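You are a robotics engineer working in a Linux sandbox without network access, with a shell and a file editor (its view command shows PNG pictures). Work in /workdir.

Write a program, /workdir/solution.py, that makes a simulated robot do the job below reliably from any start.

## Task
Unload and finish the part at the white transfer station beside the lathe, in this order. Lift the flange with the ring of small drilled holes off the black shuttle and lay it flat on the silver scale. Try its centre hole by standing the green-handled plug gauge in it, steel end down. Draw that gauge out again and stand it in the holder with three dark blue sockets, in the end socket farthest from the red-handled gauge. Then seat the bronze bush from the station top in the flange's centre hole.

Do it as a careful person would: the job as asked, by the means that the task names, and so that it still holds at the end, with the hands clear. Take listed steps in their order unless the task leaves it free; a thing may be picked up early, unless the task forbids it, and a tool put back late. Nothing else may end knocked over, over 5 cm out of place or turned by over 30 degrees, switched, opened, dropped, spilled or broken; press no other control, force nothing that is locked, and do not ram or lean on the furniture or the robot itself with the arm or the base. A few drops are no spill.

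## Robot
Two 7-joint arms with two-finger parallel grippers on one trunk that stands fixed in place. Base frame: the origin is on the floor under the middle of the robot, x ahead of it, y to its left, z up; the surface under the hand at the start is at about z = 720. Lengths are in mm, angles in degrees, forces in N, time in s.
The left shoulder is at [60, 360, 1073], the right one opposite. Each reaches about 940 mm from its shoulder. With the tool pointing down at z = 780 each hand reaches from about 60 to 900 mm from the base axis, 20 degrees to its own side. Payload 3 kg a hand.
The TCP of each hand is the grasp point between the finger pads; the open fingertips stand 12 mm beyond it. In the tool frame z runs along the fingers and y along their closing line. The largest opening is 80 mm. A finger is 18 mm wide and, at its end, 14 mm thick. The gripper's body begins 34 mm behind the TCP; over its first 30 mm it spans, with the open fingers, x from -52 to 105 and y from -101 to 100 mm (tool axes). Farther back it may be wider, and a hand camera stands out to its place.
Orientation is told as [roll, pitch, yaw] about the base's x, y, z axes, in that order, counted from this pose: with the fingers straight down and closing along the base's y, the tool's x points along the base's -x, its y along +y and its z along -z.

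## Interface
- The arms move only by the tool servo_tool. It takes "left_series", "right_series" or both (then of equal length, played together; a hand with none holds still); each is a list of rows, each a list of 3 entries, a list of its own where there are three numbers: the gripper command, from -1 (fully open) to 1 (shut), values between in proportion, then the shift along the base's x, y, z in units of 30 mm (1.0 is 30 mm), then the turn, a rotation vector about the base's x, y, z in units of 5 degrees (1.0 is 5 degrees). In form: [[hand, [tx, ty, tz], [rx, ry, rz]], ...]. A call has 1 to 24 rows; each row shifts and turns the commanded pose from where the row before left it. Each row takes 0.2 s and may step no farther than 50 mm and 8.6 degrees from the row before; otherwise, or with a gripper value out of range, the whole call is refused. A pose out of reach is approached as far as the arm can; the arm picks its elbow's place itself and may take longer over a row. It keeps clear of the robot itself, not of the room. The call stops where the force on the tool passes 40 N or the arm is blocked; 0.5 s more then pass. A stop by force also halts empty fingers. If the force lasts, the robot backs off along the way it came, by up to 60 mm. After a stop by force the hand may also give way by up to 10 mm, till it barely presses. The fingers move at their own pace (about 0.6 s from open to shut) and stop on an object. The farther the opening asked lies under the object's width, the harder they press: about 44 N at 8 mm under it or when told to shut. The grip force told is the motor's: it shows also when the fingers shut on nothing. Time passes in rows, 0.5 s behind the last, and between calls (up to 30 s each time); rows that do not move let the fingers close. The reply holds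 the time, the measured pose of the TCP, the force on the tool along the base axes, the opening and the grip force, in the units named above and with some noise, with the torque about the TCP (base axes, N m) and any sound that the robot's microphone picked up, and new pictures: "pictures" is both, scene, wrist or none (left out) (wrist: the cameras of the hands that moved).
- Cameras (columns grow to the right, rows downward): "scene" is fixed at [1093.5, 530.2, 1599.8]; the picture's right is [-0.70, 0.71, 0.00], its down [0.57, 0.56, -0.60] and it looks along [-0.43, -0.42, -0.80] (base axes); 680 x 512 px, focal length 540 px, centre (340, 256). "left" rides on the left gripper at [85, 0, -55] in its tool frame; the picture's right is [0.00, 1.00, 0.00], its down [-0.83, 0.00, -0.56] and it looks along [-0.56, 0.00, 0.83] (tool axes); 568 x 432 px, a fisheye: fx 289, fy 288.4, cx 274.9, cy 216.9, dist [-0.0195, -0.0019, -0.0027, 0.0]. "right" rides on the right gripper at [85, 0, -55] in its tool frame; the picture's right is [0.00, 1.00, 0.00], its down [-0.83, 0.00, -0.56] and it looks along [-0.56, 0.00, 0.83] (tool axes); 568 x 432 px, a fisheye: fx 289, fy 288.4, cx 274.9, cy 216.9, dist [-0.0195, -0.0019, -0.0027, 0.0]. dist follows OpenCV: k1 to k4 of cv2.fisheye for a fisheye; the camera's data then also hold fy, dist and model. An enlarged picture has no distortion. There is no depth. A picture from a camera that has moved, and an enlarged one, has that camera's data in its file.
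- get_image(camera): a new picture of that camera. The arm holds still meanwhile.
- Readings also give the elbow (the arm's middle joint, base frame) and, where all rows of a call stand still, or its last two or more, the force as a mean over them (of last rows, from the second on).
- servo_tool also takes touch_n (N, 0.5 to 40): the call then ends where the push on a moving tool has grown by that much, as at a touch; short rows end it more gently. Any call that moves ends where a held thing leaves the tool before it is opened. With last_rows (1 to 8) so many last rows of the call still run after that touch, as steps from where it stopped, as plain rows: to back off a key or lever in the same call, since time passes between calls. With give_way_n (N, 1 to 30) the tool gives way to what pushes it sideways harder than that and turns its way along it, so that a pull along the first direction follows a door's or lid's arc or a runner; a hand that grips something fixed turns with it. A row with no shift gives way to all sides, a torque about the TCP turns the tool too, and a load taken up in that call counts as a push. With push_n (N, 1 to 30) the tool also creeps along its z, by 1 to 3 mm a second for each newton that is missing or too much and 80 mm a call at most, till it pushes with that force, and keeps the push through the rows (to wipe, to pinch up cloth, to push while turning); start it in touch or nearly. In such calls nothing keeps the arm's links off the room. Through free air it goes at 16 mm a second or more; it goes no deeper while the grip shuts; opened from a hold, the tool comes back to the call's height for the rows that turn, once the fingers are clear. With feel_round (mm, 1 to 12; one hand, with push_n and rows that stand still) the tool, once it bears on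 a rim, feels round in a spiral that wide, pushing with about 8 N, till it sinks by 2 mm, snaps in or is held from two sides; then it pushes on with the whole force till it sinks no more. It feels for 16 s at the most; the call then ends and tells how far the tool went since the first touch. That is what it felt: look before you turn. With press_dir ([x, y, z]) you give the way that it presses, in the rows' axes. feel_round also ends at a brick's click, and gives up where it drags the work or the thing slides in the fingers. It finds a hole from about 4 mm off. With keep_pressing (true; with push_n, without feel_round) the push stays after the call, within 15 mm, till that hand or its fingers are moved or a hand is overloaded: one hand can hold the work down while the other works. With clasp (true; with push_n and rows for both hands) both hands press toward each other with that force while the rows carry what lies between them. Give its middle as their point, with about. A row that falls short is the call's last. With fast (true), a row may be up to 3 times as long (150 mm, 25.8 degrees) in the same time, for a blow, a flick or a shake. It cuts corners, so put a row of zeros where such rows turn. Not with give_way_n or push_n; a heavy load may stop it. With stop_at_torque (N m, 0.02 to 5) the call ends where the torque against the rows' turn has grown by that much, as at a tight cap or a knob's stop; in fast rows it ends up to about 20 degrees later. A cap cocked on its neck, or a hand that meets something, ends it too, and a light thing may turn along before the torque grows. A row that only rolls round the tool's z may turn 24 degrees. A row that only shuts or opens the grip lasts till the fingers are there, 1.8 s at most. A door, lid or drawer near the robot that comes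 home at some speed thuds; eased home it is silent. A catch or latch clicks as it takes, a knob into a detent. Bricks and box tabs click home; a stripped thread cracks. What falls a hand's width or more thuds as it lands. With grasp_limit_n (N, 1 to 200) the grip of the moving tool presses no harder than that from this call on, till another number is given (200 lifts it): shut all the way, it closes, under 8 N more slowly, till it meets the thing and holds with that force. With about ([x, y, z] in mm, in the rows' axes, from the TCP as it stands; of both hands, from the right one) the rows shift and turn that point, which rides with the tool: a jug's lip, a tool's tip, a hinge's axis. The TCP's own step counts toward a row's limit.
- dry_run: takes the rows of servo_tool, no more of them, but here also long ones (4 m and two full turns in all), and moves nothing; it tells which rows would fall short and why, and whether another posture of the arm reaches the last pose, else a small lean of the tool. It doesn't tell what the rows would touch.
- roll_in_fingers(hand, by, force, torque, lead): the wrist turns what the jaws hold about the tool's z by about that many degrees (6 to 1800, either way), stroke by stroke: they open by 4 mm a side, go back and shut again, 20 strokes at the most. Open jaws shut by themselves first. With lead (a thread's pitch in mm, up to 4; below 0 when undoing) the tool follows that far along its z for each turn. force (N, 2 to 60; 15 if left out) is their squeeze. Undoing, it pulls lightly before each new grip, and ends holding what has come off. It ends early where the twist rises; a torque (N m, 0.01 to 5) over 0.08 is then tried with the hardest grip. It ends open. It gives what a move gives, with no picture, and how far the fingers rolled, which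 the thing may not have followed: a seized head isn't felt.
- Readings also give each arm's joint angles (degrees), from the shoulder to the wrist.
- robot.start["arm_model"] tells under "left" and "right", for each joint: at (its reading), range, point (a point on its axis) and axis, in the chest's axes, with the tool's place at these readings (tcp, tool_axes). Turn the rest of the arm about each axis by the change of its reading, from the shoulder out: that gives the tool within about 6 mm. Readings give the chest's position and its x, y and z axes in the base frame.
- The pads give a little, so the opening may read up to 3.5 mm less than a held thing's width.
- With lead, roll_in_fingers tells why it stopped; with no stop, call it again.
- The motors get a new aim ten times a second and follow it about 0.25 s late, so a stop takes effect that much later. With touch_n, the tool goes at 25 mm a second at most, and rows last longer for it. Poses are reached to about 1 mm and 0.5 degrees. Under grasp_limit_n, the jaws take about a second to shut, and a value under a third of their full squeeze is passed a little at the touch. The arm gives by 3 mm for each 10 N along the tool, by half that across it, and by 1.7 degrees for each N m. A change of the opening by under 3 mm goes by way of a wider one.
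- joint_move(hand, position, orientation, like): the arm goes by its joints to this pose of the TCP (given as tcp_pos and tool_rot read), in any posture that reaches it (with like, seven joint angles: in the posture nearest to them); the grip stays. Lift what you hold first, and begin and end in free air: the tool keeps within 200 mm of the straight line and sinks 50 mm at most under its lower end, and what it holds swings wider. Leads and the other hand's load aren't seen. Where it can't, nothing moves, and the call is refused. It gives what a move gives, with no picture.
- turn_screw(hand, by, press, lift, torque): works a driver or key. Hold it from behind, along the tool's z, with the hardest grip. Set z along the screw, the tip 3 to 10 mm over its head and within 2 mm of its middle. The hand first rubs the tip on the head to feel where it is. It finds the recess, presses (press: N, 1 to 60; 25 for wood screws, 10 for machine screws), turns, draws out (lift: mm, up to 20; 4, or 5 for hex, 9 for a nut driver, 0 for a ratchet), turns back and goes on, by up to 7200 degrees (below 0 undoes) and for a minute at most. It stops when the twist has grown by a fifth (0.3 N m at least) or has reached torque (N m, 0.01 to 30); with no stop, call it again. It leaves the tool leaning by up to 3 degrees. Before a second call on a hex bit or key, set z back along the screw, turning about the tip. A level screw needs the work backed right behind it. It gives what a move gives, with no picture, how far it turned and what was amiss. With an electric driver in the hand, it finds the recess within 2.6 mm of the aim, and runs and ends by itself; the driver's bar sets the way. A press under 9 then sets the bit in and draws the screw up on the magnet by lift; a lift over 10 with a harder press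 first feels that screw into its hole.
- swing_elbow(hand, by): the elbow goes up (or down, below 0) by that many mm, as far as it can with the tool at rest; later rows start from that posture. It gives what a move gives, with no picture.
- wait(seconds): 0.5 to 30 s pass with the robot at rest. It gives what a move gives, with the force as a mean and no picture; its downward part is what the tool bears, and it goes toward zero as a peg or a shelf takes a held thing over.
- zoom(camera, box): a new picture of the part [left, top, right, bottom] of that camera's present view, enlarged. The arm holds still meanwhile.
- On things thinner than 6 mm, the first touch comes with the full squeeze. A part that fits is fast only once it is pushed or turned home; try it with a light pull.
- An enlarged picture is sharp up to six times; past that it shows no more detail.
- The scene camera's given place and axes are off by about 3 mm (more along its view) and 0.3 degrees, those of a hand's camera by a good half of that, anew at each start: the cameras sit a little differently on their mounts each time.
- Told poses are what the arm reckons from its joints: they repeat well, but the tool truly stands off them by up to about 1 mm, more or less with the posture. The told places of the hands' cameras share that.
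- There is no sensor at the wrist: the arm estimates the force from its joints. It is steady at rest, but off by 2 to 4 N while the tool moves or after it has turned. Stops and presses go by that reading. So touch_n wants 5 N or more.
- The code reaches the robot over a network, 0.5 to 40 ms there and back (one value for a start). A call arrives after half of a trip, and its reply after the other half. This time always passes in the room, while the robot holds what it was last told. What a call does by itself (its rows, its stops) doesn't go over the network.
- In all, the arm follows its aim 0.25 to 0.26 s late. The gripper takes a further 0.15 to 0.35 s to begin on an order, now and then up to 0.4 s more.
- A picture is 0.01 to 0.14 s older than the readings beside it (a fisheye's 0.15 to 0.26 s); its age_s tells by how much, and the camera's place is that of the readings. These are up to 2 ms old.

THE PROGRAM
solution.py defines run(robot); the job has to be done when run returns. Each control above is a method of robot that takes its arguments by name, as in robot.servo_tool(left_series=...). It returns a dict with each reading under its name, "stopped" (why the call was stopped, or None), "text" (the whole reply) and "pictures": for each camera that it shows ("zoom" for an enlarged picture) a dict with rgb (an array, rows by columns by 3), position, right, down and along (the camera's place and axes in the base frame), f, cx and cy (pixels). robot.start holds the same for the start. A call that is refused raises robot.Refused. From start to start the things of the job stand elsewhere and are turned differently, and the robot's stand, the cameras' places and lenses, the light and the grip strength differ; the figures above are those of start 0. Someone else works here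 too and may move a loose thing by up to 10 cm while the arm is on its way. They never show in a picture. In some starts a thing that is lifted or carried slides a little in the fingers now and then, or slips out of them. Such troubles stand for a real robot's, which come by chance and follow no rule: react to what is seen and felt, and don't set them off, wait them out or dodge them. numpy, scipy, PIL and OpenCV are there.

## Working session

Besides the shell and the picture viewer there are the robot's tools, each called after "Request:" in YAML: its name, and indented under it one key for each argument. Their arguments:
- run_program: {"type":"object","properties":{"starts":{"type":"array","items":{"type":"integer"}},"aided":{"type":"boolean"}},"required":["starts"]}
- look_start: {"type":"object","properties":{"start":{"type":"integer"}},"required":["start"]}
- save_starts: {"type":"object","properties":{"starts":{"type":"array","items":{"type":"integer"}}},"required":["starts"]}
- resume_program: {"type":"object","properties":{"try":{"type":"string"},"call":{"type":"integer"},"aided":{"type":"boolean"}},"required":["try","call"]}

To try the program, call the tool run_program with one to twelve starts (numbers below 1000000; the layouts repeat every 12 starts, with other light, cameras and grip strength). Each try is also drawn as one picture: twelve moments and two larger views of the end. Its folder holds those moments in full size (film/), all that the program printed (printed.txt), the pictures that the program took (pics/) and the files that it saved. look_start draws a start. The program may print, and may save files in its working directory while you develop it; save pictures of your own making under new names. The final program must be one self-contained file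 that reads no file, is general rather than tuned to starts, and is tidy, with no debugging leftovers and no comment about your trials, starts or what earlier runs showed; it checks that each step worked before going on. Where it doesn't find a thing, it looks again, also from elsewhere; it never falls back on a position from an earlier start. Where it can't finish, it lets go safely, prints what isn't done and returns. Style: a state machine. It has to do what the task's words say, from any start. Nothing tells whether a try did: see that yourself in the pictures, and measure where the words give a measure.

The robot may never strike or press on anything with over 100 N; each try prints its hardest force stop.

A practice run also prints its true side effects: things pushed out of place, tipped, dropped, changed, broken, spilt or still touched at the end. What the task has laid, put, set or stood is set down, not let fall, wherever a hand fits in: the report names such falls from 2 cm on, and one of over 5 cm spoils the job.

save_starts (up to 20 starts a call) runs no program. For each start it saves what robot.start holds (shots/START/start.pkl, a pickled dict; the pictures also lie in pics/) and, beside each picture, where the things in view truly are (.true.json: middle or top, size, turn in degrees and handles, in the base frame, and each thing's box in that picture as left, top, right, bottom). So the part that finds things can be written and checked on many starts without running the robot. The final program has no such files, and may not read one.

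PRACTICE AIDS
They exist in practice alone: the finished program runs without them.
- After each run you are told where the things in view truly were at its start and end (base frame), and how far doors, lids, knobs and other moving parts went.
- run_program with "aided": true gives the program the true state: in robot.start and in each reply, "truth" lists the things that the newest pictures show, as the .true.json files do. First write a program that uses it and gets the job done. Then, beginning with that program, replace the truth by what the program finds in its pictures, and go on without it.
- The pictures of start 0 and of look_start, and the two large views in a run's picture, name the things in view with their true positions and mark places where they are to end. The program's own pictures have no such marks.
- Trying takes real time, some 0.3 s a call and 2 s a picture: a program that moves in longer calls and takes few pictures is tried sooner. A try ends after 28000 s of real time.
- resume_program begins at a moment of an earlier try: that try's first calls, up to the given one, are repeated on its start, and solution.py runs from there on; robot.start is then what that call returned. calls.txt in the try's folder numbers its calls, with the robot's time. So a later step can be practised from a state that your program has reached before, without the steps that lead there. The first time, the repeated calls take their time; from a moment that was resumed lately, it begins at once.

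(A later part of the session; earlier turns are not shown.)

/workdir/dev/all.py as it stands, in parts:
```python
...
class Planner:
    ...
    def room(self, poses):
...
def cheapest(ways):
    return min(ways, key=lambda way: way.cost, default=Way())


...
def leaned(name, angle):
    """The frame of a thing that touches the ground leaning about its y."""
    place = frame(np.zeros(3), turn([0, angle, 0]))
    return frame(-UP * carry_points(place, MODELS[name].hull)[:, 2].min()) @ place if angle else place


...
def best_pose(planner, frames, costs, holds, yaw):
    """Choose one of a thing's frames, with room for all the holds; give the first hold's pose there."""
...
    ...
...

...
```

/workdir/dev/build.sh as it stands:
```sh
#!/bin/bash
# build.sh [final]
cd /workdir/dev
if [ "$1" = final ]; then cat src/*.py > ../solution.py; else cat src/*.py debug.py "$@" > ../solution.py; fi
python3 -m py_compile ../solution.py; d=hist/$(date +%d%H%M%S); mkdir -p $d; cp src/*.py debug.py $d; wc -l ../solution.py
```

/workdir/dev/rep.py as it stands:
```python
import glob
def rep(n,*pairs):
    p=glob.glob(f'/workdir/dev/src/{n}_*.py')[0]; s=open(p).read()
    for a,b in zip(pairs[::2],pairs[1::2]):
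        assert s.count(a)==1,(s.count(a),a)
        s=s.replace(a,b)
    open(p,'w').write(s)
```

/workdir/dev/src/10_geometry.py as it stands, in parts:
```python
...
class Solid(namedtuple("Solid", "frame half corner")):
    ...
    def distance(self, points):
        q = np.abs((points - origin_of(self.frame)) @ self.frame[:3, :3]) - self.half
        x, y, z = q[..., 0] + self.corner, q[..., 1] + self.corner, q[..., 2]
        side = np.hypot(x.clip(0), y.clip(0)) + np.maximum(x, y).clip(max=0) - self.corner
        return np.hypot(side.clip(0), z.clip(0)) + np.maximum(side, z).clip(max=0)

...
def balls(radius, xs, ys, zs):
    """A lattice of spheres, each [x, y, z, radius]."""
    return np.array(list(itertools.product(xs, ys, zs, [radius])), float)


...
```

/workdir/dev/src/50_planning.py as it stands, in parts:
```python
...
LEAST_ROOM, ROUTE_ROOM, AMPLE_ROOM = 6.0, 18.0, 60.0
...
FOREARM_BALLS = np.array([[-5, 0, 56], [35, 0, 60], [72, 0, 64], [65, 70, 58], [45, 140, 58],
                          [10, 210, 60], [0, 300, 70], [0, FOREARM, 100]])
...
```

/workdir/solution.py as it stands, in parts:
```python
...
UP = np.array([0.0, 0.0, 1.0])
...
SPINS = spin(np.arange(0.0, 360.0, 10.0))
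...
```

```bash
    return ends[apart(origin_of(ends), origin_of(places[RED_GAUGE])).argmax()]


class Options:
    """The ways to take a step's thing and to put it down, as things stand.  The first arm is preferred."""

    def __init__(self, bench, step, arms):
        self.bench, self.step, self.arms = bench, step, arms
        self.thing, self.handling = step.thing, HANDLING[step.thing]

    def planner(self, arm, hold=None, support=None):
        beneath = {None: (), HOLDER: (HOLDER,)}.get(support, (FLANGE, SCALE))
        load = NO_LOAD if hold is None else load_of(self.thing, hold)
        return Planner(arm, self.bench.obstacles(self.thing, *beneath), self.handling.opening, load, down=True)

    def upright_picks(self, arm, place):
        for hold, cost in self.handling.holds:
            pose, cost = best_pose(self.planner(arm), place @ SPINS, cost, [hold], arm.aim[5])
            yield Way(cost, arm, pose, hold)

    def fallen_picks(self, arm, place):
        """Fingers across the thing, or a little askew, since it lines itself up as they shut."""
        axis = axis_of(place)
        on_head = slant(axis) > 160
        height = SWING_HEIGHT if self.thing == GAUGE else 6.0 if on_head else COLLAR_SEAT + 1
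        point = origin_of(place) + height * axis
        skews = np.arange(-90, 90, 10) if on_head else np.arange(-30, 31, 10) / (1 + (self.thing == BUSH))
        frames = turned_about(point, spin(skews)[:, :3, :3])
        for yaw, pitch in itertools.product(bearing(axis) + np.array([0, 180]), (0, 15, -15, 30, -25, 45)):
            tool = frame_of([*point, 0, pitch, yaw])
            if self.thing == GAUGE:
                hold = frame_of([0, 0, SWING_HEIGHT + 4, 0, pitch, 0])
                tool = frame(UP * (4.5 + min(abs(pitch), 25) / 10)) @ tool
            else:
                across = tool[:3, 1]
                hold = np.linalg.inv(frame(origin_of(place), np.c_[np.cross(across, axis), across, axis])) @ tool
            costs = 0.3 * abs(pitch) + (not on_head) * skews ** 2 / 25
            pose, cost = best_pose(self.planner(arm), frames, costs, [tool], arm.aim[5])
            yield Way(cost, arm, pose, hold)

    def picks(self, place):
        source = self.fallen_picks if has_fallen(self.thing, place) else self.upright_picks
        return [way._replace(cost=way.cost + 4 * rank) for rank, arm in enumerate(self.arms)
                for way in source(arm, place) if way.cost < np.inf]

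    def to_support(self, way):
        step, hold = self.step, way.hold
        _, _, height, _, pitch, _ = pose_of(hold)
        if (axis_of(hold)[2] > 0 or height != np.clip(height, *self.handling.heights)
                or pitch != np.clip(pitch, *self.handling.pitches)):
            return
        points = np.zeros((1, 3))
        if step.support == SCALE:
            points = balls(0, np.arange(-60, 61, 6), np.arange(-84, 85, 6), [0])[:, :3]
            points = points[scale_margin(points) > -10]
        frames = (seat_of(step, self.bench.places) @ frame(points)[:, None] @ SPINS).reshape(-1, 4, 4)
        costs = np.repeat(2 * apart(points, (0, 0)) - 3 * scale_margin(points).clip(max=0), len(SPINS))
        planner = self.planner(way.arm, hold, step.support)
        for side in (-1, 1) if step.support == FLANGE else (0,):
            holds = [hold, entry(side, 4, step.depth - 3, ENTRY_TILT) @ hold] if side else [hold]
            pose, cost = best_pose(planner, frames, costs, holds, way.pick[5])
            yield way._replace(cost=way.cost + cost, put=pose, support=step.support, side=side)

    def to_spot(self, way, spot):
        planner = self.planner(way.arm, way.hold)
        for lean, lean_cost in self.handling.leans.items():
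            for angle in {lean, -lean}:
                hold = leaned(self.thing, angle) @ way.hold
                pose, cost = best_pose(planner, spot @ SPINS, lean_cost, [hold], way.pick[5])
                yield way._replace(cost=way.cost + cost, put=pose, support=None, side=0)

    def direct(self, picks):
        return cheapest(way for pick in picks for way in self.to_support(pick))

    def stopovers(self, picks):
        """Ways to places on the open part of the station top, the roomiest first."""
        grid = balls(0, range(-440, 101, 30), range(-335, -109, 25), [0])[:, :3]
        points = carry_points(self.bench.station, grid)
        room = np.min([grid[:, 1] - STATION_Y[0],
                       *(solid.distance(points + UP * height)
                         for solid in self.bench.solids(self.thing) for height in (5, 45))], axis=0)
        order = np.argsort(0.02 * apart(points, picks[0].pick) - room.clip(max=70))
        for spot in frame(points[order[room[order] > 28]][:30]):
            way = cheapest(way for pick in picks for way in self.to_spot(pick, spot))
            if way.cost < np.inf:
                yield way, spot

    def best_way(self, picks):
        """Straight to the support if that can be done, else to a place from which it can."""
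        way = self.direct(picks)
        if way.cost < np.inf or not picks:
            return way
        ways = (way._replace(cost=way.cost + self.direct(self.picks(spot)).cost)
                for way, spot in self.stopovers(picks))
        return cheapest(itertools.islice((way for way in ways if way.cost < np.inf), 4))


EOF
cat > src/80_job.py <<'EOF'
# ---------------------------------------------------------------- the job

SETBACKS_ALLOWED = 14
LOOKOUT_HEIGHT = STATION_TOP + 255.0
LOOKOUTS = np.array([[-400, -120, 0], [-400, 80, 0], [-100, 40, 0], [-60, -240, 0], [-400, -330, 0]])


class Cell:
    """The robot at the station: it looks, and moves its arms clear of what it has seen."""

    def __init__(self, robot):
        self.robot = robot
        self.arms = [Arm(robot, name) for name in ("left", "right")]
        self.eyes = {arm: Camera(robot, arm.name, arm) for arm in self.arms}
        self.scene = Camera(robot, "scene")
        self.bench = Bench()
        self.arm = self.arms[0]
        self.held = self.hold = None

    def other(self, arm):
        return self.arms[arm is self.arms[0]]

    def nearer_arm(self, point):
        return min(self.arms, key=lambda arm: apart(arm.shoulder, point))

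    def held_place(self):
        return self.arm.tool @ np.linalg.inv(self.hold)

    def check_grip(self):
        if self.held:
            least, most = HANDLING[self.held].widths
            if not least < self.arm.width < most:
                thing, self.held = self.held, None
                self.bench.forget(thing, middle_of(thing, self.held_place()))
                raise Setback(f"the {thing} is not in the fingers")

    # Moving.

    def planner(self, arm):
        other = self.other(arm)
        load = load_of(self.held, self.hold) if self.held and arm is self.arm else NO_LOAD
        solids = self.bench.obstacles(self.held) + other.solids(other.pose)
        return Planner(arm, solids, max(arm.width, arm.opening), load)

    def went(self, stop):
        """Check that a move has run to its end, and that what was held still is."""
        self.check_grip()
        if stop:
            raise Setback(f"the arm did not get through ({stop})")

    def travel(self, arm, goal, short=0.0):
        """Go to a pose by a free way, slowly where there is little room; maybe stop short of it."""
        planner = self.planner(arm)
        corners = planner.route(arm.aim, goal)
        if corners is None:
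            raise Setback(f"the {arm.name} arm finds no free way")
        poses = np.vstack([planner.paced(a, b) for a, b in zip(corners, corners[1:])])
        poses = poses[:np.argmax(apart(poses, goal) < short) + 1] if short else poses
        self.went(arm.play([*poses, poses[-1]]))

    def withdraw(self):
        """Go straight up till the hand and what it holds are clear, or as far as that helps."""
        poses = shifted(self.arm.aim, np.outer(np.arange(0, 70, 5), UP))
        room = self.planner(self.arm).room(poses)
        self.went(self.arm.slide(poses[room.clip(max=ROUTE_ROOM).argmax()], pace=4))

    def park(self, arm):
        pose = np.r_[arm.shoulder + 520 * heading(20.0 * arm.side) + 10 * UP, 0, 0, 0]
        if np.abs(arm.aim - pose).max() > 10:
            self.travel(arm, pose)

    def engage(self, arm):
        """Make this the working arm, with the other out of its way."""
        self.park(self.other(arm))
        self.arm = arm

    # Looking.

    def take(self, camera):
        blockers = [solid for arm in self.arms for solid in
                    (placed(hand_solids(arm.width), arm.tool) if arm is camera.arm else arm.solids(arm.pose))]
        return camera.take(blockers)

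    def behind_load(self, view):
        if not self.held:
            return view
        view = copy.copy(view)
        view.blockers = view.blockers + placed(MODELS[self.held].solids, self.held_place())
        return view

    def glance(self, camera=None):
        """Take a view, with the working hand's camera if no other is named, and learn from it."""
        view = self.take(camera or self.eyes[self.arm])
        if self.held and not camera:
            self.measure_hold(view)
        self.bench.review(self.behind_load(view), [name for name in MODELS if name != self.held])
        return view

    def close_up(self, view, name, place):
        return view if name == FLANGE else self.eyes[self.arm].enlarge(view, outline_points(name, place))

    def measure_hold(self, view):
        """See how the thing sits in the fingers: it may have slid, or swung about their closing line."""
        self.went(self.arm.play([self.arm.aim]))
        bench, name, place, tool = self.bench, self.held, self.held_place(), self.arm.tool
        views = [self.close_up(view, name, place)]
        fit = unless_outdone(bench.track(views, name, place, 4, (3, 3, 0, 0, 0, 8)),
                             bench.track(views, name, place, 8, LOOSE), 0.12 if name == FLANGE else 0.05)
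        if fit.score < SURE_SCORE:
            swings = turned_about(origin_of(tool), turn(np.outer(np.arange(-96, 97, 12), tool[:3, 1])))
            guesses = [frame(-UP * sag) @ swung @ place for swung in swings for sag in (0, 9)]
            rough = best_fit(bench.measure([view], name, guess, 7, LOOSE) for guess in guesses
                             if bench.exposure(view, name, guess) > 0.3)
            views = [self.close_up(view, name, rough.frame)]
            fit = unless_outdone(fit, bench.track(views, name, rough.frame, 4, LOOSE), 0.12)
        if fit.score > KEEP_SCORE:
            self.hold = np.linalg.inv(untwisted(fit.frame, place)) @ tool

    def inspect(self, name, view):
        """Measure a thing that is close to the working hand."""
        place = self.bench.places[name]
        detail = self.close_up(view, name, place)
        fit = self.bench.examine(self.behind_load(detail), name, place)
        if fit.score < KEEP_SCORE:
            self.bench.missing.add(name)
            raise Setback(f"the {name} is not where it was seen")
        self.bench.note(name, fit.frame, detail.grain(origin_of(place)))
        return fit.frame

    def look_over(self, point, yaw=None):
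        """Look down on a point from above all that stands on the station."""
        yaw = self.arm.aim[5] if yaw is None else yaw
        backs, yaws = balls(0, [0, 70, 140, 210], yaw + np.arange(-270, 271, 15), [0])[:, :2].T
        spots = np.r_[point[:2], LOOKOUT_HEIGHT] - backs[:, None] * heading(yaws)
        poses = np.c_[spots, 0 * yaws, 0 * yaws, yaws]
        costs = 3 * tightness(self.planner(self.arm).room(poses)) + 0.4 * backs + 0.3 * np.abs(yaws - yaw)
        if costs.min() < np.inf:
            self.travel(self.arm, poses[costs.argmin()])
        return self.glance()

    def search(self, names):
        """Look for those of the things that are missing: where they were, then all over the station."""
        def lost():
            return [name for name in names if name in self.bench.missing and name != self.held]

        if lost():
            self.glance(self.scene)
        points = [self.bench.last_seen[name] for name in lost() if name in self.bench.last_seen]
        points += list(carry_points(self.bench.station, LOOKOUTS))
        for point in points:
            if lost():
                self.engage(self.arm if self.held else self.nearer_arm(point))
                self.look_over(point)
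            if lost():
                self.glance(self.scene)
        if lost() and not self.held:
            self.park(self.arm)
            view = self.glance(self.scene)
            for point in points:
                self.bench.review(self.scene.enlarge(view, point + ring(230, 50)[:, :3]), lost())
        if lost():
            raise Setback(f"not found: {', '.join(lost())}")


class Job(Cell):
    """The state machine.  Each state is a method that returns the next state."""

    def __init__(self, robot):
        super().__init__(robot)
        self.steps = list(STEPS)
        self.setbacks = Counter()
        self.surveyed = self.centred = False
        self.way = self.rest = None

    def run(self):
        state = self.survey
        while state:
            try:
                state = state()
            except (Setback, self.robot.Refused) as setback:
                print(f"Setback while going to {self.step.words}: {setback}.")
                state = self.retry(self.recover)

    def retry(self, state):
        self.setbacks[self.step] += 1
        return state if self.setbacks[self.step] <= SETBACKS_ALLOWED else self.give_up

    @property
    def step(self):
        return self.steps[0] if self.steps else STEPS[-1]

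    @property
    def options(self):
        return Options(self.bench, self.step, [self.arm, self.other(self.arm)])

    @property
    def depth(self):
        return self.step.depth if self.way.support else 0.0

    def find_things(self):
        self.search([self.step.thing, self.step.support] + [RED_GAUGE] * (self.step is STOW_GAUGE))

    def picks(self):
        if self.held:
            return [Way(0.0, self.arm, self.arm.aim, self.hold)]
        return self.options.picks(self.bench.places[self.step.thing])

    def choose_way(self):
        self.find_things()
        way = self.options.best_way(self.picks())
        if way.cost == np.inf:
            self.bench.missing.update([self.step.thing, self.step.support])
            raise Setback(f"no hand can take the {self.step.thing} there")
        self.way = way
        self.engage(way.arm)

    def is_done(self, step):
        place = self.bench.places[step.thing]
        miss = origin_of(np.linalg.inv(seat_of(step, self.bench.places)) @ place)
        on_seat = scale_margin(miss) > -14 if step is LAY_FLANGE else np.hypot(*miss[:2]) < 7
        return on_seat and abs(miss[2]) < 5 and slant(axis_of(place)) < (5 if step is LAY_FLANGE else 10)

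    # The states.

    def survey(self):
        """Find the station and the things on it."""
        views = [self.take(camera) for camera in (self.scene, *self.eyes.values())]
        for arm, yaw in itertools.product(self.arms, (-20, 15, -55)):
            if self.bench.find_station(views):
                break
            self.engage(arm)
            self.travel(arm, np.r_[arm.shoulder + 520 * heading(yaw * arm.side) + 30 * UP, 0, 0, yaw * arm.side])
            views = [self.take(camera) for camera in (self.scene, self.eyes[arm])]
        if self.bench.station is None:
            print("The station was not found.")
            return self.give_up
        middle = carry_points(self.bench.station, np.array([[-260.0, -100.0, 0.0]]))[0]
        self.engage(self.nearer_arm(middle))
        overview = self.look_over(middle, bearing(self.bench.station[:3, 0]) - 90 * self.arm.side)
        fit = self.bench.fit_station([overview, *views[1:]], STANDING)
        if fit.score > KEEP_SCORE:
            self.bench.station = fit.frame
        self.scene.correct(self.bench.station, self.bench.fit_station(views[:1], (8, 8, 8, 0, 0, 0)))
        for view in views[::-1]:
            self.bench.review(view, [name for name in MODELS if name in self.bench.missing])
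        self.surveyed = True
        return self.locate

    def locate(self):
        """See where the step's things are now, and choose a hand and a hold."""
        self.choose_way()
        if apart(self.arm.pose, self.way.pick) > 60:
            self.look_over(self.bench.last_seen[self.step.thing], self.way.pick[5])
            self.choose_way()
        return self.approach

    def approach(self):
        """Bring the open fingers over the thing, and measure it from there."""
        thing, arm, way = self.step.thing, self.arm, self.way
        expected = self.bench.places[thing]
        arm.opening = HANDLING[thing].opening
        self.travel(arm, raised(way.pick, HOVER))
        seen = untwisted(self.inspect(thing, self.glance()), expected)
        if self.is_done(self.step) and thing != FLANGE:
            return self.verify
        pose = arm.poses(seen @ np.linalg.inv(expected) @ frame_of(way.pick))
        if has_fallen(thing, expected):
            pose[3:5] = way.pick[3:5]
        planner = self.options.planner(arm)
        if (planner.length(pose, way.pick) > 25 or axis_of(seen) @ axis_of(expected) < 0.95
                or planner.room(planner.line(arm.aim, pose)).min() < 2):
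            raise Setback(f"the {thing} or something near it is not where it was seen")
        self.way = way._replace(pick=pose)
        return self.grip

    def grip(self):
        """Lower the fingers round the thing and shut them."""
        thing, arm, pose = self.step.thing, self.arm, self.way.pick
        place = self.bench.places[thing]
        way_in = axis_of(place) if thing == FLANGE else UP
        self.went(arm.slide(shifted(pose, way_in * (HOVER - 5))))
        self.went(arm.settle(shifted(pose, way_in * (28 if thing == FLANGE else 15))))
        if not arm.feel(pose, within=4):
            raise Setback(f"the fingers met something before they were round the {thing}")
        if not has_fallen(thing, place):
            arm.settle(pose)
        arm.set_fingers(0.0)
        self.held, self.hold = thing, self.way.hold
        self.check_grip()
        return self.swing_up if thing == GAUGE and has_fallen(thing, place) else self.lift

    def swing_up(self):
        """Raise the handle of a fallen gauge in a light grip, so that it swings upright on its plug."""
        arm, place = self.arm, self.bench.places[GAUGE]
        hinge = unit(np.cross(axis_of(place), UP))
        pivot = origin_of(place) - PLUG_RADIUS * np.cross(hinge, axis_of(place))
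        spoke = origin_of(place) + SWING_HEIGHT * axis_of(place) - pivot
        arc = turn(np.outer(np.linspace(0, slant(axis_of(place)), 36), hinge)) @ spoke - spoke
        paths = [shifted(arm.aim, arc * [share, share, 1.03]) for share in (0.9, 0.5, 0.0)]
        planner = self.options.planner(arm)
        arm.set_fingers(0.0, LIGHT_GRIP)
        self.went(arm.play(max(paths, key=lambda path: min(planner.room(path[4:]).min(), 10))))
        arm.set_fingers(0.0)
        return self.lift

    def lift(self):
        """Lift the thing clear, and see how it is held."""
        self.went(self.arm.slide(raised(self.arm.aim, HOVER + 5), pace=4))
        self.bench.forget(self.held, self.arm.pose[:3])
        self.glance()
        return self.carry

    def carry(self):
        """Bring the thing over its resting place, with a look ahead on the way."""
        for short in (150.0, 0.0):
            self.choose_way()
            self.travel(self.arm, raised(self.way.put, HOVER + 5), short)
            if short:
                self.glance(self.scene)
                self.glance()
        self.rest = frame_of(self.way.put) @ np.linalg.inv(self.hold)
        return self.check_scale if self.way.support == SCALE else self.align

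    def check_scale(self):
        """Make sure that the scale is still under the flange; else go back to where it can be seen."""
        place = self.bench.places[SCALE]
        views = [self.behind_load(self.take(camera)) for camera in (self.eyes[self.arm], self.scene)]
        fit = self.bench.track(views, SCALE, place)
        if fit.score < KEEP_SCORE and self.setbacks[self.step] < 4:
            self.bench.missing.add(SCALE)
            self.travel(self.arm, self.way.pick)
            raise Setback("the scale is not where it was seen")
        return self.align

    def align(self):
        """Line the thing up just over its resting place, by sight."""
        arm, way = self.arm, self.way
        for _ in range(4):
            view = self.glance()
            if self.depth:
                self.inspect(way.support, view)
                self.rest = frame(origin_of(seat_of(self.step, self.bench.places)), self.rest[:3, :3])
            home = arm.poses(self.rest @ self.hold)
            planner = self.options.planner(arm, self.hold, way.support)
            if planner.length(home, way.put) > 20 or planner.room(home[None])[0] < 1:
                raise Setback(f"the {self.held} has slid, or its resting place has moved")
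            goal = raised(home, self.depth + 6)
            miss = np.linalg.norm(goal[:3] - arm.pose[:3])
            self.went(arm.settle(goal))
            if miss < 2.5 or not self.depth:
                break
        return self.enter if way.side else self.lower

    def enter(self):
        """Dip the edge of the tilted thing into the bore, and right it against the bore's wall."""
        def pose(ahead, height, tilt=ENTRY_TILT):
            return self.arm.poses(self.rest @ entry(self.way.side, ahead, self.depth + height, tilt) @ self.hold)

        self.went(self.arm.settle(pose(-4.5, 3)))
        righting = [pose(ahead, -3, tilt) for ahead, tilt in np.linspace((2, ENTRY_TILT), (3.5, 0), 12)]
        self.went(self.arm.play([*np.linspace(pose(-4.5, 3), pose(-4.5, -3), 5),
                                 *np.linspace(pose(-4.5, -3), pose(2, -3), 6), *righting]))
        return self.lower

    def lower(self):
        """Lower the thing until it bears on its support, or is well inside it."""
        arm = self.arm
        home = arm.poses(self.rest @ self.hold)
        down = arm.feel(raised(arm.aim, home[2] - 8 - arm.aim[2]), within=8 + max(self.depth - 11, 6))
        self.check_grip()
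        if not down:
            raise Setback(f"the {self.held} does not go down")
        if self.way.side:
            dragged = frame((origin_of(self.held_place()) - origin_of(self.rest)) * [1, 1, 0])
            self.rest = dragged @ self.rest
            self.bench.note(FLANGE, dragged @ self.bench.places[FLANGE])
        return self.release

    def release(self):
        """Let go, and draw the fingers clear."""
        arm, thing = self.arm, self.held
        arm.set_fingers(HANDLING[thing].opening)
        self.held = None
        self.bench.note(thing, self.rest if slant(axis_of(self.rest)) > 30 else frame(origin_of(self.rest)))
        if thing == BUSH and self.way.support:
            return self.press_home
        self.went(arm.slide(raised(arm.aim, HOVER), pace=5))
        if self.way.support:
            return self.verify
        self.glance()
        return self.retry(self.locate)

    def press_home(self):
        """Push the bush down with the fingertips until its collar bears."""
        arm = self.arm
        self.went(arm.slide(raised(arm.aim, 20), pace=5))
        arm.set_fingers(12.0)
        tip = carry_points(arm.tool, FINGERTIP * UP[None])[0]
        self.went(arm.slide(shifted(arm.aim, (origin_of(self.rest) - tip) * [1, 1, 0])))
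        arm.feel(raised(arm.aim, origin_of(self.rest)[2] + BUSH_TOP - 6 - tip[2]), within=12, force=14)
        self.went(arm.slide(raised(arm.aim, HOVER - 10)))
        arm.set_fingers(FULL_OPENING)
        return self.verify

    def verify(self):
        """Check that the thing rests by itself where it should."""
        step = self.step
        self.robot.wait(seconds=1.5)
        if step is LAY_FLANGE:
            self.bench.missing.add(SCALE)
            self.inspect(FLANGE, self.look_over(self.bench.last_seen[FLANGE]))
        else:
            view = self.glance()
            self.inspect(step.thing, view)
            self.inspect(step.support, view)
        self.find_things()
        if not self.is_done(step):
            raise Setback(f"the {step.thing} does not rest where it should")
        if step is LAY_FLANGE and not self.centred and self.can_centre():
            self.centred = True
            return self.locate
        print(f"Done: {step.words}.")
        self.steps.pop(0)
        return self.locate if self.steps else self.finish

    def can_centre(self):
        """Whether a new hold would bring the flange clearly nearer to the middle of the scale."""
        way = self.options.direct(self.picks())
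        if way.cost == np.inf:
            return False
        scale, flange = (origin_of(self.bench.places[name]) for name in (SCALE, FLANGE))
        return apart(origin_of(frame_of(way.put) @ np.linalg.inv(way.hold)), scale) < apart(flange, scale) - 20

    def recover(self):
        """Get clear, and take the step up again."""
        if not self.held:
            self.arm.set_fingers(max(self.arm.opening, HANDLING[self.step.thing].opening))
        self.withdraw()
        return self.carry if self.held else self.locate if self.surveyed else self.survey

    def finish(self):
        self.look_over(origin_of(self.bench.places[FLANGE]))
        self.park(self.arm)
        print("The job is done.")

    def give_up(self):
        """Set down what is held, get clear, and tell what is left."""
        arm, troubles = self.arm, (Setback, self.robot.Refused)
        if self.held:
            with contextlib.suppress(*troubles, StopIteration):
                self.withdraw()
                self.travel(arm, raised(next(self.options.stopovers(self.picks()))[0].put, HOVER))
            with contextlib.suppress(*troubles):
                arm.feel(raised(arm.aim, STATION_TOP - arm.aim[2]), within=0)
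        with contextlib.suppress(*troubles):
            self.held = None
            arm.set_fingers(max(arm.opening, HANDLING[self.step.thing].opening))
            arm.slide(raised(arm.aim, HOVER), pace=5)
            self.park(arm)
        print("Not done: " + "; ".join(step.words for step in self.steps) + ".")


def run(robot):
    Job(robot).run()
EOF
python3 - <<'EOF'
s=open('debug.py').read()
s=s.replace("lower insert release","lower enter swing_up check_scale release")
s=s.replace("wrapm(Job,'measure_hold'","wrapm(Cell,'measure_hold'")
a=s.index("wrapm(Job,'make_plan'"); b=s.index("wrapm(Planner,'route'")
s=s[:a]+"wrapm(Options,'best_way',lambda self,r,b,t,p:dbg('    way',*((r.arm.name,'hold',pose_of(r.hold)[[1,2,4]],'pick',np.rint(r.pick).astype(int).tolist(),'put',np.rint(r.put).astype(int).tolist(),r.support,r.side) if r.cost<1e9 else ()),'cost %.0f of %d (%.1fs)'%(r.cost,len(p),t)))\n"+s[b:]
s=s.replace("'first touch' in l]","'first touch' in l or 'leant' in l]")
s=s.replace("wrapm(Cell,'inspect'","wrapm(Job,'check_scale',lambda *a:dbg('    scale ok',TR),lambda *a:TR.clear())\nwrapm(Cell,'inspect'")
s=s.replace("if 'series' not in a and a!='press_dir')","if 'series' not in a and a!='press_dir' and b!=200)")
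s=s.replace("[l[:40] for l in DBG if l.startswith(('Not done','The '))])","[l[:40] for l in DBG if l.startswith(('Not done','The '))],'LEANT'*any('leant' in l for l in DBG))")
open('debug.py','w').write(s)
EOF
cat > sim.py <<'EOF'
"""kinematic rehearsal of the planner on true layouts (no pictures)"""
from lib import *
import lib
np.set_printoptions(precision=0)
class R:
    Refused=KeyError
    def __init__(s,st): s.start=st
def mkjob(s):
    j=Job(R(start(s))); j.bench.station=sframe(s); T=truth2(s)
    if s==10:
        T['gauge holder']=dict(name='',centre=[328,-8,736.5],yaw=-90,tilt=0,size=[0,0,33]); T['red plug gauge']=dict(name='',centre=[328,-66,785.5],yaw=0,tilt=0,size=[0,0,115])
    for n in MODELS: j.bench.note(n,tframe(T[NAMES[n]]))
    return j
def play(self,poses,**k):
    self.aim=self.pose=poses[-1]; self.tool=frame_of(self.pose); lib.ROWS+=len(poses)
Arm.play=play; Cell.glance=lambda *a:None; Cell.check_grip=lambda s:None; lib.ROWS=0
r0=Planner.route
VERB=True
def route(self,a,b):
    t=time.time(); r=r0(self,a,b)
    if VERB and (not r or time.time()-t>2): print('        route',self.build.name,r and ' '.join(str(np.rint(c).astype(int).tolist()) for c in r),'room %.0f'%min(self.room(self.line(a,b)).min() for a,b in zip(r,r[1:])) if r else '','(%.1fs)'%(time.time()-t))
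    return r
Planner.route=route
I=lambda p:np.rint(p).astype(int).tolist()
def rehearse(j):
    middle = carry_points(j.bench.station, np.array([[-260.0, -100.0, 0.0]]))[0]
    j.engage(j.nearer_arm(middle)); j.look_over(middle, bearing(j.bench.station[:3, 0]) - 90 * j.arm.side)
    again=0
    for _ in range(12):
        if not j.steps: return
        th=j.step.thing; t=time.time(); j.choose_way(); p=j.way; t=time.time()-t; a=j.arm
        rest=frame_of(p.put)@np.linalg.inv(p.hold); off=apart(origin_of(rest),origin_of(j.bench.places[SCALE]))
        if VERB: print('  ',th[:6],a.name,'hold',I(pose_of(p.hold)[[1,4]]),'pick',I(p.pick),'put',I(p.put),p.side,'slack',I(a.posture(np.array([p.pick,p.put])).slack),'cost %.0f'%(p.cost),'SPOT' if p.support is None else '','off %.0f'%off if th==FLANGE else '','%.1fs'%t)
        a.width=a.opening=HANDLING[th].opening
        if apart(a.pose,p.pick)>60: j.look_over(origin_of(j.bench.places[th]),p.pick[5])
        j.travel(a,raised(p.pick,HOVER)); j.held,j.hold=th,p.hold; j.bench.forget(th,p.pick[:3]); a.opening=0; a.width=HANDLING[th].widths[1]-4
        a.play([raised(p.pick,HOVER+5)]); j.travel(a,raised(p.put,HOVER+5)); j.held=None; j.bench.note(th,rest if slant(axis_of(rest))>30 else frame(origin_of(rest))); a.width=a.opening=HANDLING[th].opening
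        if p.support is None: continue
        if th==FLANGE and not again:
            again=1
            if j.can_centre(): continue
        j.steps.pop(0)
    raise Setback('loop')
if __name__=='__main__':
    for s in map(int,sys.argv[1:]):
        print('layout',s); lib.ROWS=0
        try: rehearse(mkjob(s))
        except Setback as e: print('   SETBACK',e)
EOF
python3 sim.py 0 1 2 3 4 5 6 7 8 9 10 11
```

```text
layout 0
   flange left hold [-52, 0] pick [770, 345, 802, 0, -15, -45] put [825, 165, 758, 0, 0, -105] 0 slack [20, 9] cost 91  off 30 0.4s
   green  left hold [0, 20] pick [605, -26, 812, 0, 20, 82] put [875, 152, 830, 0, 20, -190] -1 slack [23, 27] cost 17   0.4s
   green  left hold [0, 20] pick [875, 152, 830, 0, 20, -190] put [515, -51, 820, 0, 20, -165] 0 slack [27, 16] cost 12   0.1s
   bush right hold [0, 20] pick [744, -181, 751, 0, 20, -6] put [709, 68, 753, 0, 9, -40] 0 slack [22, 11] cost 56 SPOT  4.5s
   bush left hold [0, 20] pick [714, 64, 754, 0, 20, 70] put [875, 152, 770, 0, 20, -190] -1 slack [37, 18] cost 21   0.7s
layout 1
   flange left hold [-52, 0] pick [788, 150, 802, 0, -15, -90] put [716, -81, 758, 0, 0, -126] 0 slack [39, 9] cost 95  off 32 0.5s
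   flange right hold [-52, 0] pick [757, -163, 758, 0, 0, 0] put [787, -182, 758, 0, 0, 4] 0 slack [35, 39] cost 11  off 0 0.9s
   green  right hold [0, 20] pick [324, 179, 812, 0, 20, 2] put [783, -131, 830, 0, 20, -60] -1 slack [41, 28] cost 2   0.5s
   green  right hold [0, 20] pick [783, -131, 830, 0, 20, -70] put [360, 95, 820, 0, 20, -50] 0 slack [40, 19] cost 11   0.3s
   bush right hold [0, 28] pick [437, -7, 751, 0, 28, 51] put [783, -131, 770, 0, 28, -70] -1 slack [49, 27] cost 30   0.4s
layout 2
   flange left hold [-52, 0] pick [788, 50, 802, 0, -15, -90] put [706, -100, 758, 0, 0, -125] 0 slack [30, 6] cost 207  off 81 0.3s
   flange right hold [-52, 0] pick [748, -181, 758, 0, 0, 0] put [801, -245, 758, 0, 0, 5] 0 slack [32, 39] cost 11  off 0 0.5s
   green  right hold [0, 20] pick [381, 72, 812, 0, 20, 6] put [797, -194, 830, 0, 20, -70] -1 slack [39, 37] cost 2   0.5s
   green  right hold [0, 20] pick [797, -194, 830, 0, 20, -70] put [360, -25, 820, 0, 20, -50] 0 slack [37, 18] cost 11   0.2s
   bush right hold [0, 35] pick [435, -110, 751, 0, 35, 33] put [797, -194, 770, 0, 35, -80] -1 slack [51, 33] cost 42   0.3s
layout 3
   flange left hold [52, 0] pick [807, 383, 802, 0, -15, -45] put [815, 121, 758, 0, 0, 68] 0 slack [26, 7] cost 63  off 13 0.4s
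   green  left hold [0, 20] pick [356, 23, 812, 0, 20, 10] put [862, 101, 830, 0, 20, -200] 1 slack [29, 25] cost 7   0.3s
   green  left hold [0, 20] pick [862, 101, 830, 0, 20, -200] put [480, -86, 820, 0, 20, -165] 0 slack [25, 18] cost 12   0.1s
   bush right hold [0, 35] pick [733, -176, 751, 0, 35, -63] put [656, 1, 753, 0, 24, 80] 0 slack [55, 39] cost 75 SPOT  4.2s
   bush left hold [0, 20] pick [657, 7, 754, 0, 20, 80] put [862, 101, 770, 0, 20, -200] -1 slack [25, 16] cost 27   0.6s
layout 4
   flange right hold [-52, 0] pick [838, -317, 806, -5, 14, 69] put [677, -567, 758, 0, 0, 72] 0 slack [19, 24] cost 12  off 0 0.5s
   green  right hold [0, 20] pick [335, -220, 812, 0, 20, 41] put [628, -551, 830, 0, 20, 40] -1 slack [26, 44] cost 2   0.4s
   green  right hold [0, 20] pick [628, -551, 830, 0, 20, 40] put [310, -364, 820, 0, 20, 20] 0 slack [44, 24] cost 11   0.2s
   bush right hold [0, 20] pick [444, -407, 751, 0, 20, -66] put [628, -551, 770, 0, 20, -70] 1 slack [18, 41] cost 12   0.3s
layout 5
   flange right hold [52, 0] pick [738, -300, 802, 0, 15, 90] put [739, -555, 758, 0, 0, 99] 0 slack [37, 32] cost 19  off 0 0.6s
   green  right hold [0, 28] pick [375, -416, 812, 0, 28, 57] put [790, -547, 830, 0, 28, -120] -1 slack [28, 41] cost 11   0.4s
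   green  right hold [0, 20] pick [790, -547, 830, 0, 20, -130] put [310, -375, 820, 0, 20, -70] 0 slack [35, 18] cost 12   0.2s
   bush right hold [0, 28] pick [303, -649, 751, 0, 28, -52] put [790, -547, 770, 0, 28, -120] -1 slack [34, 38] cost 14   0.2s
layout 6
   flange left hold [52, 0] pick [807, 383, 802, 0, -15, -45] put [832, 180, 758, 0, 0, 76] 0 slack [26, 6] cost 38  off 0 0.5s
   green  left hold [0, 20] pick [407, 36, 812, 0, 20, 24] put [882, 168, 830, 0, 20, -190] -1 slack [29, 24] cost 7   0.3s
   green  left hold [0, 20] pick [882, 168, 830, 0, 20, -190] put [457, -18, 820, 0, 20, -155] 0 slack [24, 17] cost 13   0.1s
   bush left hold [0, -12] pick [658, -46, 751, 0, -12, -57] put [720, 27, 753, 0, -1, -60] 0 slack [16, 36] cost 78 SPOT  2.6s
   bush left hold [0, 20] pick [717, 32, 754, 0, 20, 50] put [882, 168, 770, 0, 20, -190] -1 slack [41, 15] cost 22   0.2s
layout 7
   flange left hold [52, 0] pick [807, 383, 802, 0, -15, -45] put [828, 175, 758, 0, 0, 79] 0 slack [26, 9] cost 135  off 52 0.3s
   green  left hold [0, 20] pick [324, 58, 812, 0, 20, -6] put [878, 165, 830, 0, 20, -190] -1 slack [29, 27] cost 6   0.2s
   green  left hold [0, 20] pick [878, 165, 830, 0, 20, -190] put [468, -29, 820, 0, 20, -155] 0 slack [27, 18] cost 12   0.1s
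   bush left hold [0, 20] pick [395, 19, 751, 0, 20, -146] put [878, 165, 770, 0, 20, -190] -1 slack [14, 18] cost 25   0.2s
layout 8
   flange left hold [-52, 0] pick [788, 150, 802, 0, -15, -90] put [713, -81, 758, 0, 0, -124] 0 slack [39, 11] cost 27  off 0 0.4s
   green  right hold [0, 20] pick [357, 176, 812, 0, 20, 4] put [756, -110, 830, 0, 20, -40] -1 slack [44, 27] cost 6   0.4s
   green  right hold [0, 20] pick [756, -110, 830, 0, 20, -50] put [360, 106, 820, 0, 20, -50] 0 slack [38, 20] cost 11   0.3s
   bush right hold [0, 28] pick [390, -195, 751, 0, 28, -50] put [756, -110, 770, 0, 28, -60] -1 slack [23, 33] cost 11   0.3s
layout 9
   flange left hold [52, 0] pick [807, 383, 802, 0, -15, -45] put [803, 152, 758, 0, 0, 8] 0 slack [26, 28] cost 9  off 0 0.3s
   green  left hold [0, 20] pick [356, 100, 812, 0, 20, -3] put [810, 101, 830, 0, 20, 90] 1 slack [29, 30] cost 3   0.3s
   green  left hold [0, 20] pick [810, 101, 830, 0, 20, 90] put [468, -29, 820, 0, 20, 65] 0 slack [30, 20] cost 11   0.2s
   bush left hold [0, 28] pick [603, -47, 751, 0, 28, 90] put [810, 101, 770, 0, 28, 90] 1 slack [17, 25] cost 18   0.3s
layout 10
   flange left hold [-52, 0] pick [788, 150, 802, 0, -15, -90] put [684, -2, 758, 0, 0, -141] 0 slack [39, 34] cost 9  off 0 0.6s
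   green  left hold [0, 20] pick [350, 192, 812, 0, 20, -51] put [716, -42, 830, 0, 20, -120] -1 slack [27, 30] cost 4   0.7s
   green  left hold [0, 20] pick [716, -42, 830, 0, 20, -120] put [328, 50, 820, 0, 20, -120] 0 slack [30, 24] cost 10   0.5s
   bush right hold [0, 28] pick [599, -205, 751, 0, 28, 4] put [716, -42, 770, 0, 28, -50] -1 slack [54, 37] cost 15   0.4s
layout 11
   flange left hold [-52, 0] pick [788, 150, 802, 0, -15, -90] put [726, -62, 758, 0, 0, -126] 0 slack [39, 11] cost 104  off 38 0.5s
   flange right hold [-52, 0] pick [767, -144, 758, 0, 0, 0] put [802, -167, 758, 0, 0, 4] 0 slack [37, 33] cost 11  off 0 1.0s
   green  right hold [0, 20] pick [357, 186, 812, 0, 20, 1] put [798, -116, 830, 0, 20, -80] -1 slack [44, 34] cost 2   0.5s
   green  right hold [0, 20] pick [798, -116, 830, 0, 20, -80] put [360, 111, 820, 0, 20, -50] 0 slack [34, 20] cost 11   0.3s
   bush right hold [0, 48] pick [437, -166, 751, 0, 48, -79] put [544, -11, 753, 0, 37, 10] 0 slack [38, 71] cost 70 SPOT  3.2s
   bush right hold [0, 20] pick [550, -10, 754, 0, 20, 20] put [798, -116, 770, 0, 20, -80] -1 slack [48, 27] cost 6   0.5s
```

```bash
cd /workdir/dev; python3 - <<'EOF'
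from rep import rep
rep(50,'''        self.lifts = np.zeros((len(self.balls), 3))
        self.lifts[len(build.balls):] = UP * (LEAST_ROOM + 4) * down
''','''        self.radii = np.r_[self.balls[:, 3], FOREARM_BALLS[:, 2]]
        self.close = np.zeros(len(self.radii))
        self.close[len(build.balls):len(self.balls)] = down
''','''self.balls[:, :3]) + self.lifts,
                                  np.stack(links, axis=1)[live]], axis=1)
        radii = np.r_[self.balls[:, 3], FOREARM_BALLS[:, 2]]
        lows, highs = (centres - radii[:, None]).min(axis=1), (centres + radii[:, None]).max(axis=1)
''','''self.balls[:, :3]),
                                  np.stack(links, axis=1)[live]], axis=1)
        centres[..., 2] += (LEAST_ROOM + 4) * self.close
        lows, highs = (centres - self.radii[:, None]).min(axis=1), (centres + self.radii[:, None]).max(axis=1)
''','''            room[live[near]] = np.minimum(room[live[near]], (solid.distance(centres[near]) - radii).min(axis=1))
''','''            gaps = solid.distance(centres[near]) - self.radii
            gaps += 5 * self.close * (gaps - LEAST_ROOM).clip(0)
            room[live[near]] = np.minimum(room[live[near]], gaps.min(axis=1))
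''')
rep(70,'''        for lean, lean_cost in self.handling.leans.items():
            for angle in {lean, -lean}:
                hold = leaned(self.thing, angle) @ way.hold
                pose, cost = best_pose(planner, spot @ SPINS, lean_cost, [hold], way.pick[5])
                yield way._replace(cost=way.cost + cost, put=pose, support=None, side=0)
''','''        for lean, sense in itertools.product(self.handling.leans, (1, -1)):
            hold = leaned(self.thing, sense * lean) @ way.hold
            pose, cost = best_pose(planner, spot @ SPINS, 1.5 * lean, [hold], way.pick[5])
            if cost < np.inf:
                return way._replace(cost=way.cost + cost, put=pose, support=None, side=0)
        return Way()
''',"way = cheapest(way for pick in picks for way in self.to_spot(pick, spot))","way = cheapest(self.to_spot(pick, spot) for pick in picks)",
"(70.0, 79.0), {0: 0},","(70.0, 79.0), (0,),","(11.0, 26.0), {0: 0},","(11.0, 26.0), (0,),",
'''(26.0, 42.0),
                   {0: 0, 11: 5, 22: 20, 85: 150, 100: 150, 113: 160, 180: 300},
''','''(26.0, 42.0), (0, 11, 22, 85, 100, 113, 180),
''',"the leans (with costs)\n# at which","the leans\n# at which")
EOF
python3 sim.py 0 3 6 11 | grep -v "green\|flange"; bash build.sh
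```

```text
layout 0
   bush right hold [0, 20] pick [744, -181, 751, 0, 20, -6] put [714, 64, 751, 0, 20, 170] 0 slack [22, 23] cost 41 SPOT  2.2s
   bush left hold [0, 20] pick [714, 64, 751, 0, 20, 60] put [875, 152, 770, 0, 20, -190] -1 slack [42, 18] cost 22   0.3s
layout 3
   bush right hold [0, 35] pick [733, -176, 751, 0, 35, -63] put [657, 7, 751, 0, 35, 90] 0 slack [55, 19] cost 57 SPOT  2.3s
   bush left hold [0, 20] pick [657, 7, 751, 0, 20, 80] put [862, 101, 770, 0, 20, -200] -1 slack [25, 16] cost 27   0.7s
layout 6
   bush left hold [0, -12] pick [658, -46, 751, 0, -12, -57] put [717, 32, 751, 0, -12, -60] 0 slack [16, 20] cost 58 SPOT  1.8s
   bush left hold [0, 20] pick [717, 32, 751, 0, 20, 50] put [882, 168, 770, 0, 20, -190] -1 slack [41, 15] cost 22   0.3s
layout 11
   bush right hold [0, 48] pick [437, -166, 751, 0, 48, -79] put [550, -10, 751, 0, 48, 0] 0 slack [38, 39] cost 53 SPOT  2.0s
   bush right hold [0, 20] pick [550, -10, 751, 0, 20, 20] put [798, -116, 770, 0, 20, -80] -1 slack [47, 27] cost 6   0.4s
1917 ../solution.py
```

Request:
run_program:
  starts: [2,5,11]
  aided: true

```text
start 2: the program ran to its end; ended at 311 s after 203 calls; force stops 0; side effects: none; picture: runs/015_start2/film.png
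truly, at the start (base frame, mm): drilled flange middle [840.0, 49.0, 798.0], turned -90.0 degrees; parts scale middle [797.0, -194.0, 729.0], turned -5.0 degrees; green plug gauge middle [381.0, 72.0, 777.0], turned -24.0 degrees; drilled flange bore top [840.0, 45.0, 783.0], turned -34.0 degrees; left gauge socket top [360.0, -25.0, 728.0], turned -90.0 degrees; bronze bush middle [435.0, -110.0, 734.0], turned 123.0 degrees; red plug gauge middle [360.0, -142.0, 785.0], turned -90.0 degrees; gauge holder middle [360.0, -83.0, 736.0], turned -90.0 degrees; socket middle [340.0, 198.0, 734.0], turned -90.0 degrees
truly, at the end (base frame, mm): drilled flange middle [791.0, -192.0, 754.0], turned -132.0 degrees; parts scale middle [797.0, -194.0, 729.0], turned -5.0 degrees; green plug gauge middle [360.0, -24.0, 785.0], turned 2.0 degrees; drilled flange bore top [791.0, -192.0, 738.0], turned -77.0 degrees; left gauge socket top [360.0, -25.0, 728.0], turned -90.0 degrees; bronze bush middle [791.0, -192.0, 753.0], turned 12.0 degrees
truly, parts that move: shuttle slides from 0 (shut) to 340 (open) mm: 0 at the start, 0 to 0 on the way, 0 at the end; parts scale tare button slides from 0 (shut) to 2 (open) mm: -0 at the start, -0 to -0 on the way, -0 at the end; shuttle valve turns from -40 (shut) to 40 (open) degrees: -40 at the start, -40 to -40 on the way, -40 at the end; station air cock turns from 0 (shut) to 90 (open) degrees: 90 at the start, 90 to 90 on the way, 90 at the end
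cpu 40 {} ['The job is done.']

start 5: the program ran to its end; ended at 154 s after 99 calls; force stops 0; side effects: none; picture: runs/015_start5/film.png
truly, at the start (base frame, mm): drilled flange middle [790.0, -301.0, 798.0], turned -90.0 degrees; parts scale middle [790.0, -547.0, 729.0], turned -121.0 degrees; green plug gauge middle [375.0, -416.0, 777.0], turned -3.0 degrees; drilled flange bore top [790.0, -305.0, 783.0], turned -34.0 degrees; left gauge socket top [310.0, -375.0, 728.0], turned -90.0 degrees; bronze bush middle [303.0, -649.0, 734.0], turned 18.0 degrees; red plug gauge middle [310.0, -492.0, 785.0], turned -90.0 degrees; socket middle [290.0, -152.0, 734.0], turned -90.0 degrees; gauge holder middle [310.0, -433.0, 736.0], turned -90.0 degrees; parts scale tare button middle [688.0, -549.0, 739.0], slid to -0.0 (shut 0.0, open 2.0)
truly, at the end (base frame, mm): drilled flange middle [791.0, -545.0, 754.0], turned -91.0 degrees; parts scale middle [790.0, -547.0, 729.0], turned -121.0 degrees; green plug gauge middle [640.0, -470.0, 733.0], turned -89.0 degrees; drilled flange bore top [791.0, -545.0, 738.0], turned -36.0 degrees; left gauge socket top [310.0, -375.0, 728.0], turned -90.0 degrees; bronze bush middle [303.0, -649.0, 734.0], turned 18.0 degrees; parts scale tare button middle [688.0, -549.0, 739.0], slid to -0.0 (shut 0.0, open 2.0); red plug gauge middle [310.0, -492.0, 785.0], turned -90.0 degrees; gauge holder middle [310.0, -433.0, 736.0], turned -90.0 degrees
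truly, parts that move: parts scale tare button slides from 0 (shut) to 2 (open) mm: -0 at the start, -0 to -0 on the way, -0 at the end; shuttle slides from 0 (shut) to 340 (open) mm: 0 at the start, 0 to 0 on the way, 0 at the end; cycle start button slides from 0 (shut) to 4 (open) mm: -0 at the start, -0 to -0 on the way, -0 at the end; work lamp key slides from 0 (shut) to 4 (open) mm: -0 at the start, -0 to -0 on the way, -0 at the end; shuttle valve turns from -40 (shut) to 40 (open) degrees: -40 at the start, -40 to -40 on the way, -40 at the end; station air cock turns from 0 (shut) to 90 (open) degrees: 90 at the start, 90 to 90 on the way, 90 at the end
cpu 32 {'the green gauge is not in the fingers.': 1, 'no hand can take the green gauge there.': 14} ['Not done: stand the green gauge in the f']

start 11: the program ran to its end; ended at 832 s after 459 calls; force stops 0; side effects: none; picture: runs/015_start11/film.png
truly, at the start (base frame, mm): drilled flange middle [840.0, 149.0, 798.0], turned -90.0 degrees; parts scale middle [798.0, -116.0, 729.0], turned -76.0 degrees; green plug gauge middle [357.0, 186.0, 777.0], turned -169.0 degrees; drilled flange bore top [840.0, 145.0, 783.0], turned -34.0 degrees; left gauge socket top [360.0, 111.0, 728.0], turned -90.0 degrees; bronze bush middle [437.0, -166.0, 734.0], turned -159.0 degrees; socket middle [340.0, 335.0, 734.0], turned -90.0 degrees; gauge holder middle [360.0, 53.0, 736.0], turned -90.0 degrees; parts scale tare button middle [727.0, -190.0, 739.0], slid to -0.0 (shut 0.0, open 2.0); red plug gauge middle [360.0, -7.0, 785.0], turned -90.0 degrees; shuttle middle [840.0, 150.0, 757.0], slid to 0.0 (shut 0.0, open 340.0)
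truly, at the end (base frame, mm): drilled flange middle [791.0, -114.0, 754.0], turned -116.0 degrees; parts scale middle [798.0, -116.0, 729.0], turned -76.0 degrees; green plug gauge middle [360.0, 111.0, 785.0], turned -160.0 degrees; drilled flange bore top [791.0, -114.0, 738.0], turned -61.0 degrees; left gauge socket top [360.0, 111.0, 728.0], turned -90.0 degrees; bronze bush middle [791.0, -114.0, 753.0], turned 100.0 degrees
truly, parts that move: parts scale tare button slides from 0 (shut) to 2 (open) mm: -0 at the start, -0 to -0 on the way, -0 at the end; shuttle slides from 0 (shut) to 340 (open) mm: 0 at the start, 0 to 0.4 on the way, 0.4 at the end; shuttle valve turns from -40 (shut) to 40 (open) degrees: -40 at the start, -40 to -40 on the way, -40 at the end; station air cock turns from 0 (shut) to 90 (open) degrees: 90 at the start, 90 to 90 on the way, 90 at the end
cpu 225 {'the flange is not in the fingers.': 1, 'the bush is not in the fingers.': 6, 'no hand can take the bush there.': 4, 'the bush or something near it is not where it was seen.': 2} ['The job is done.']
```

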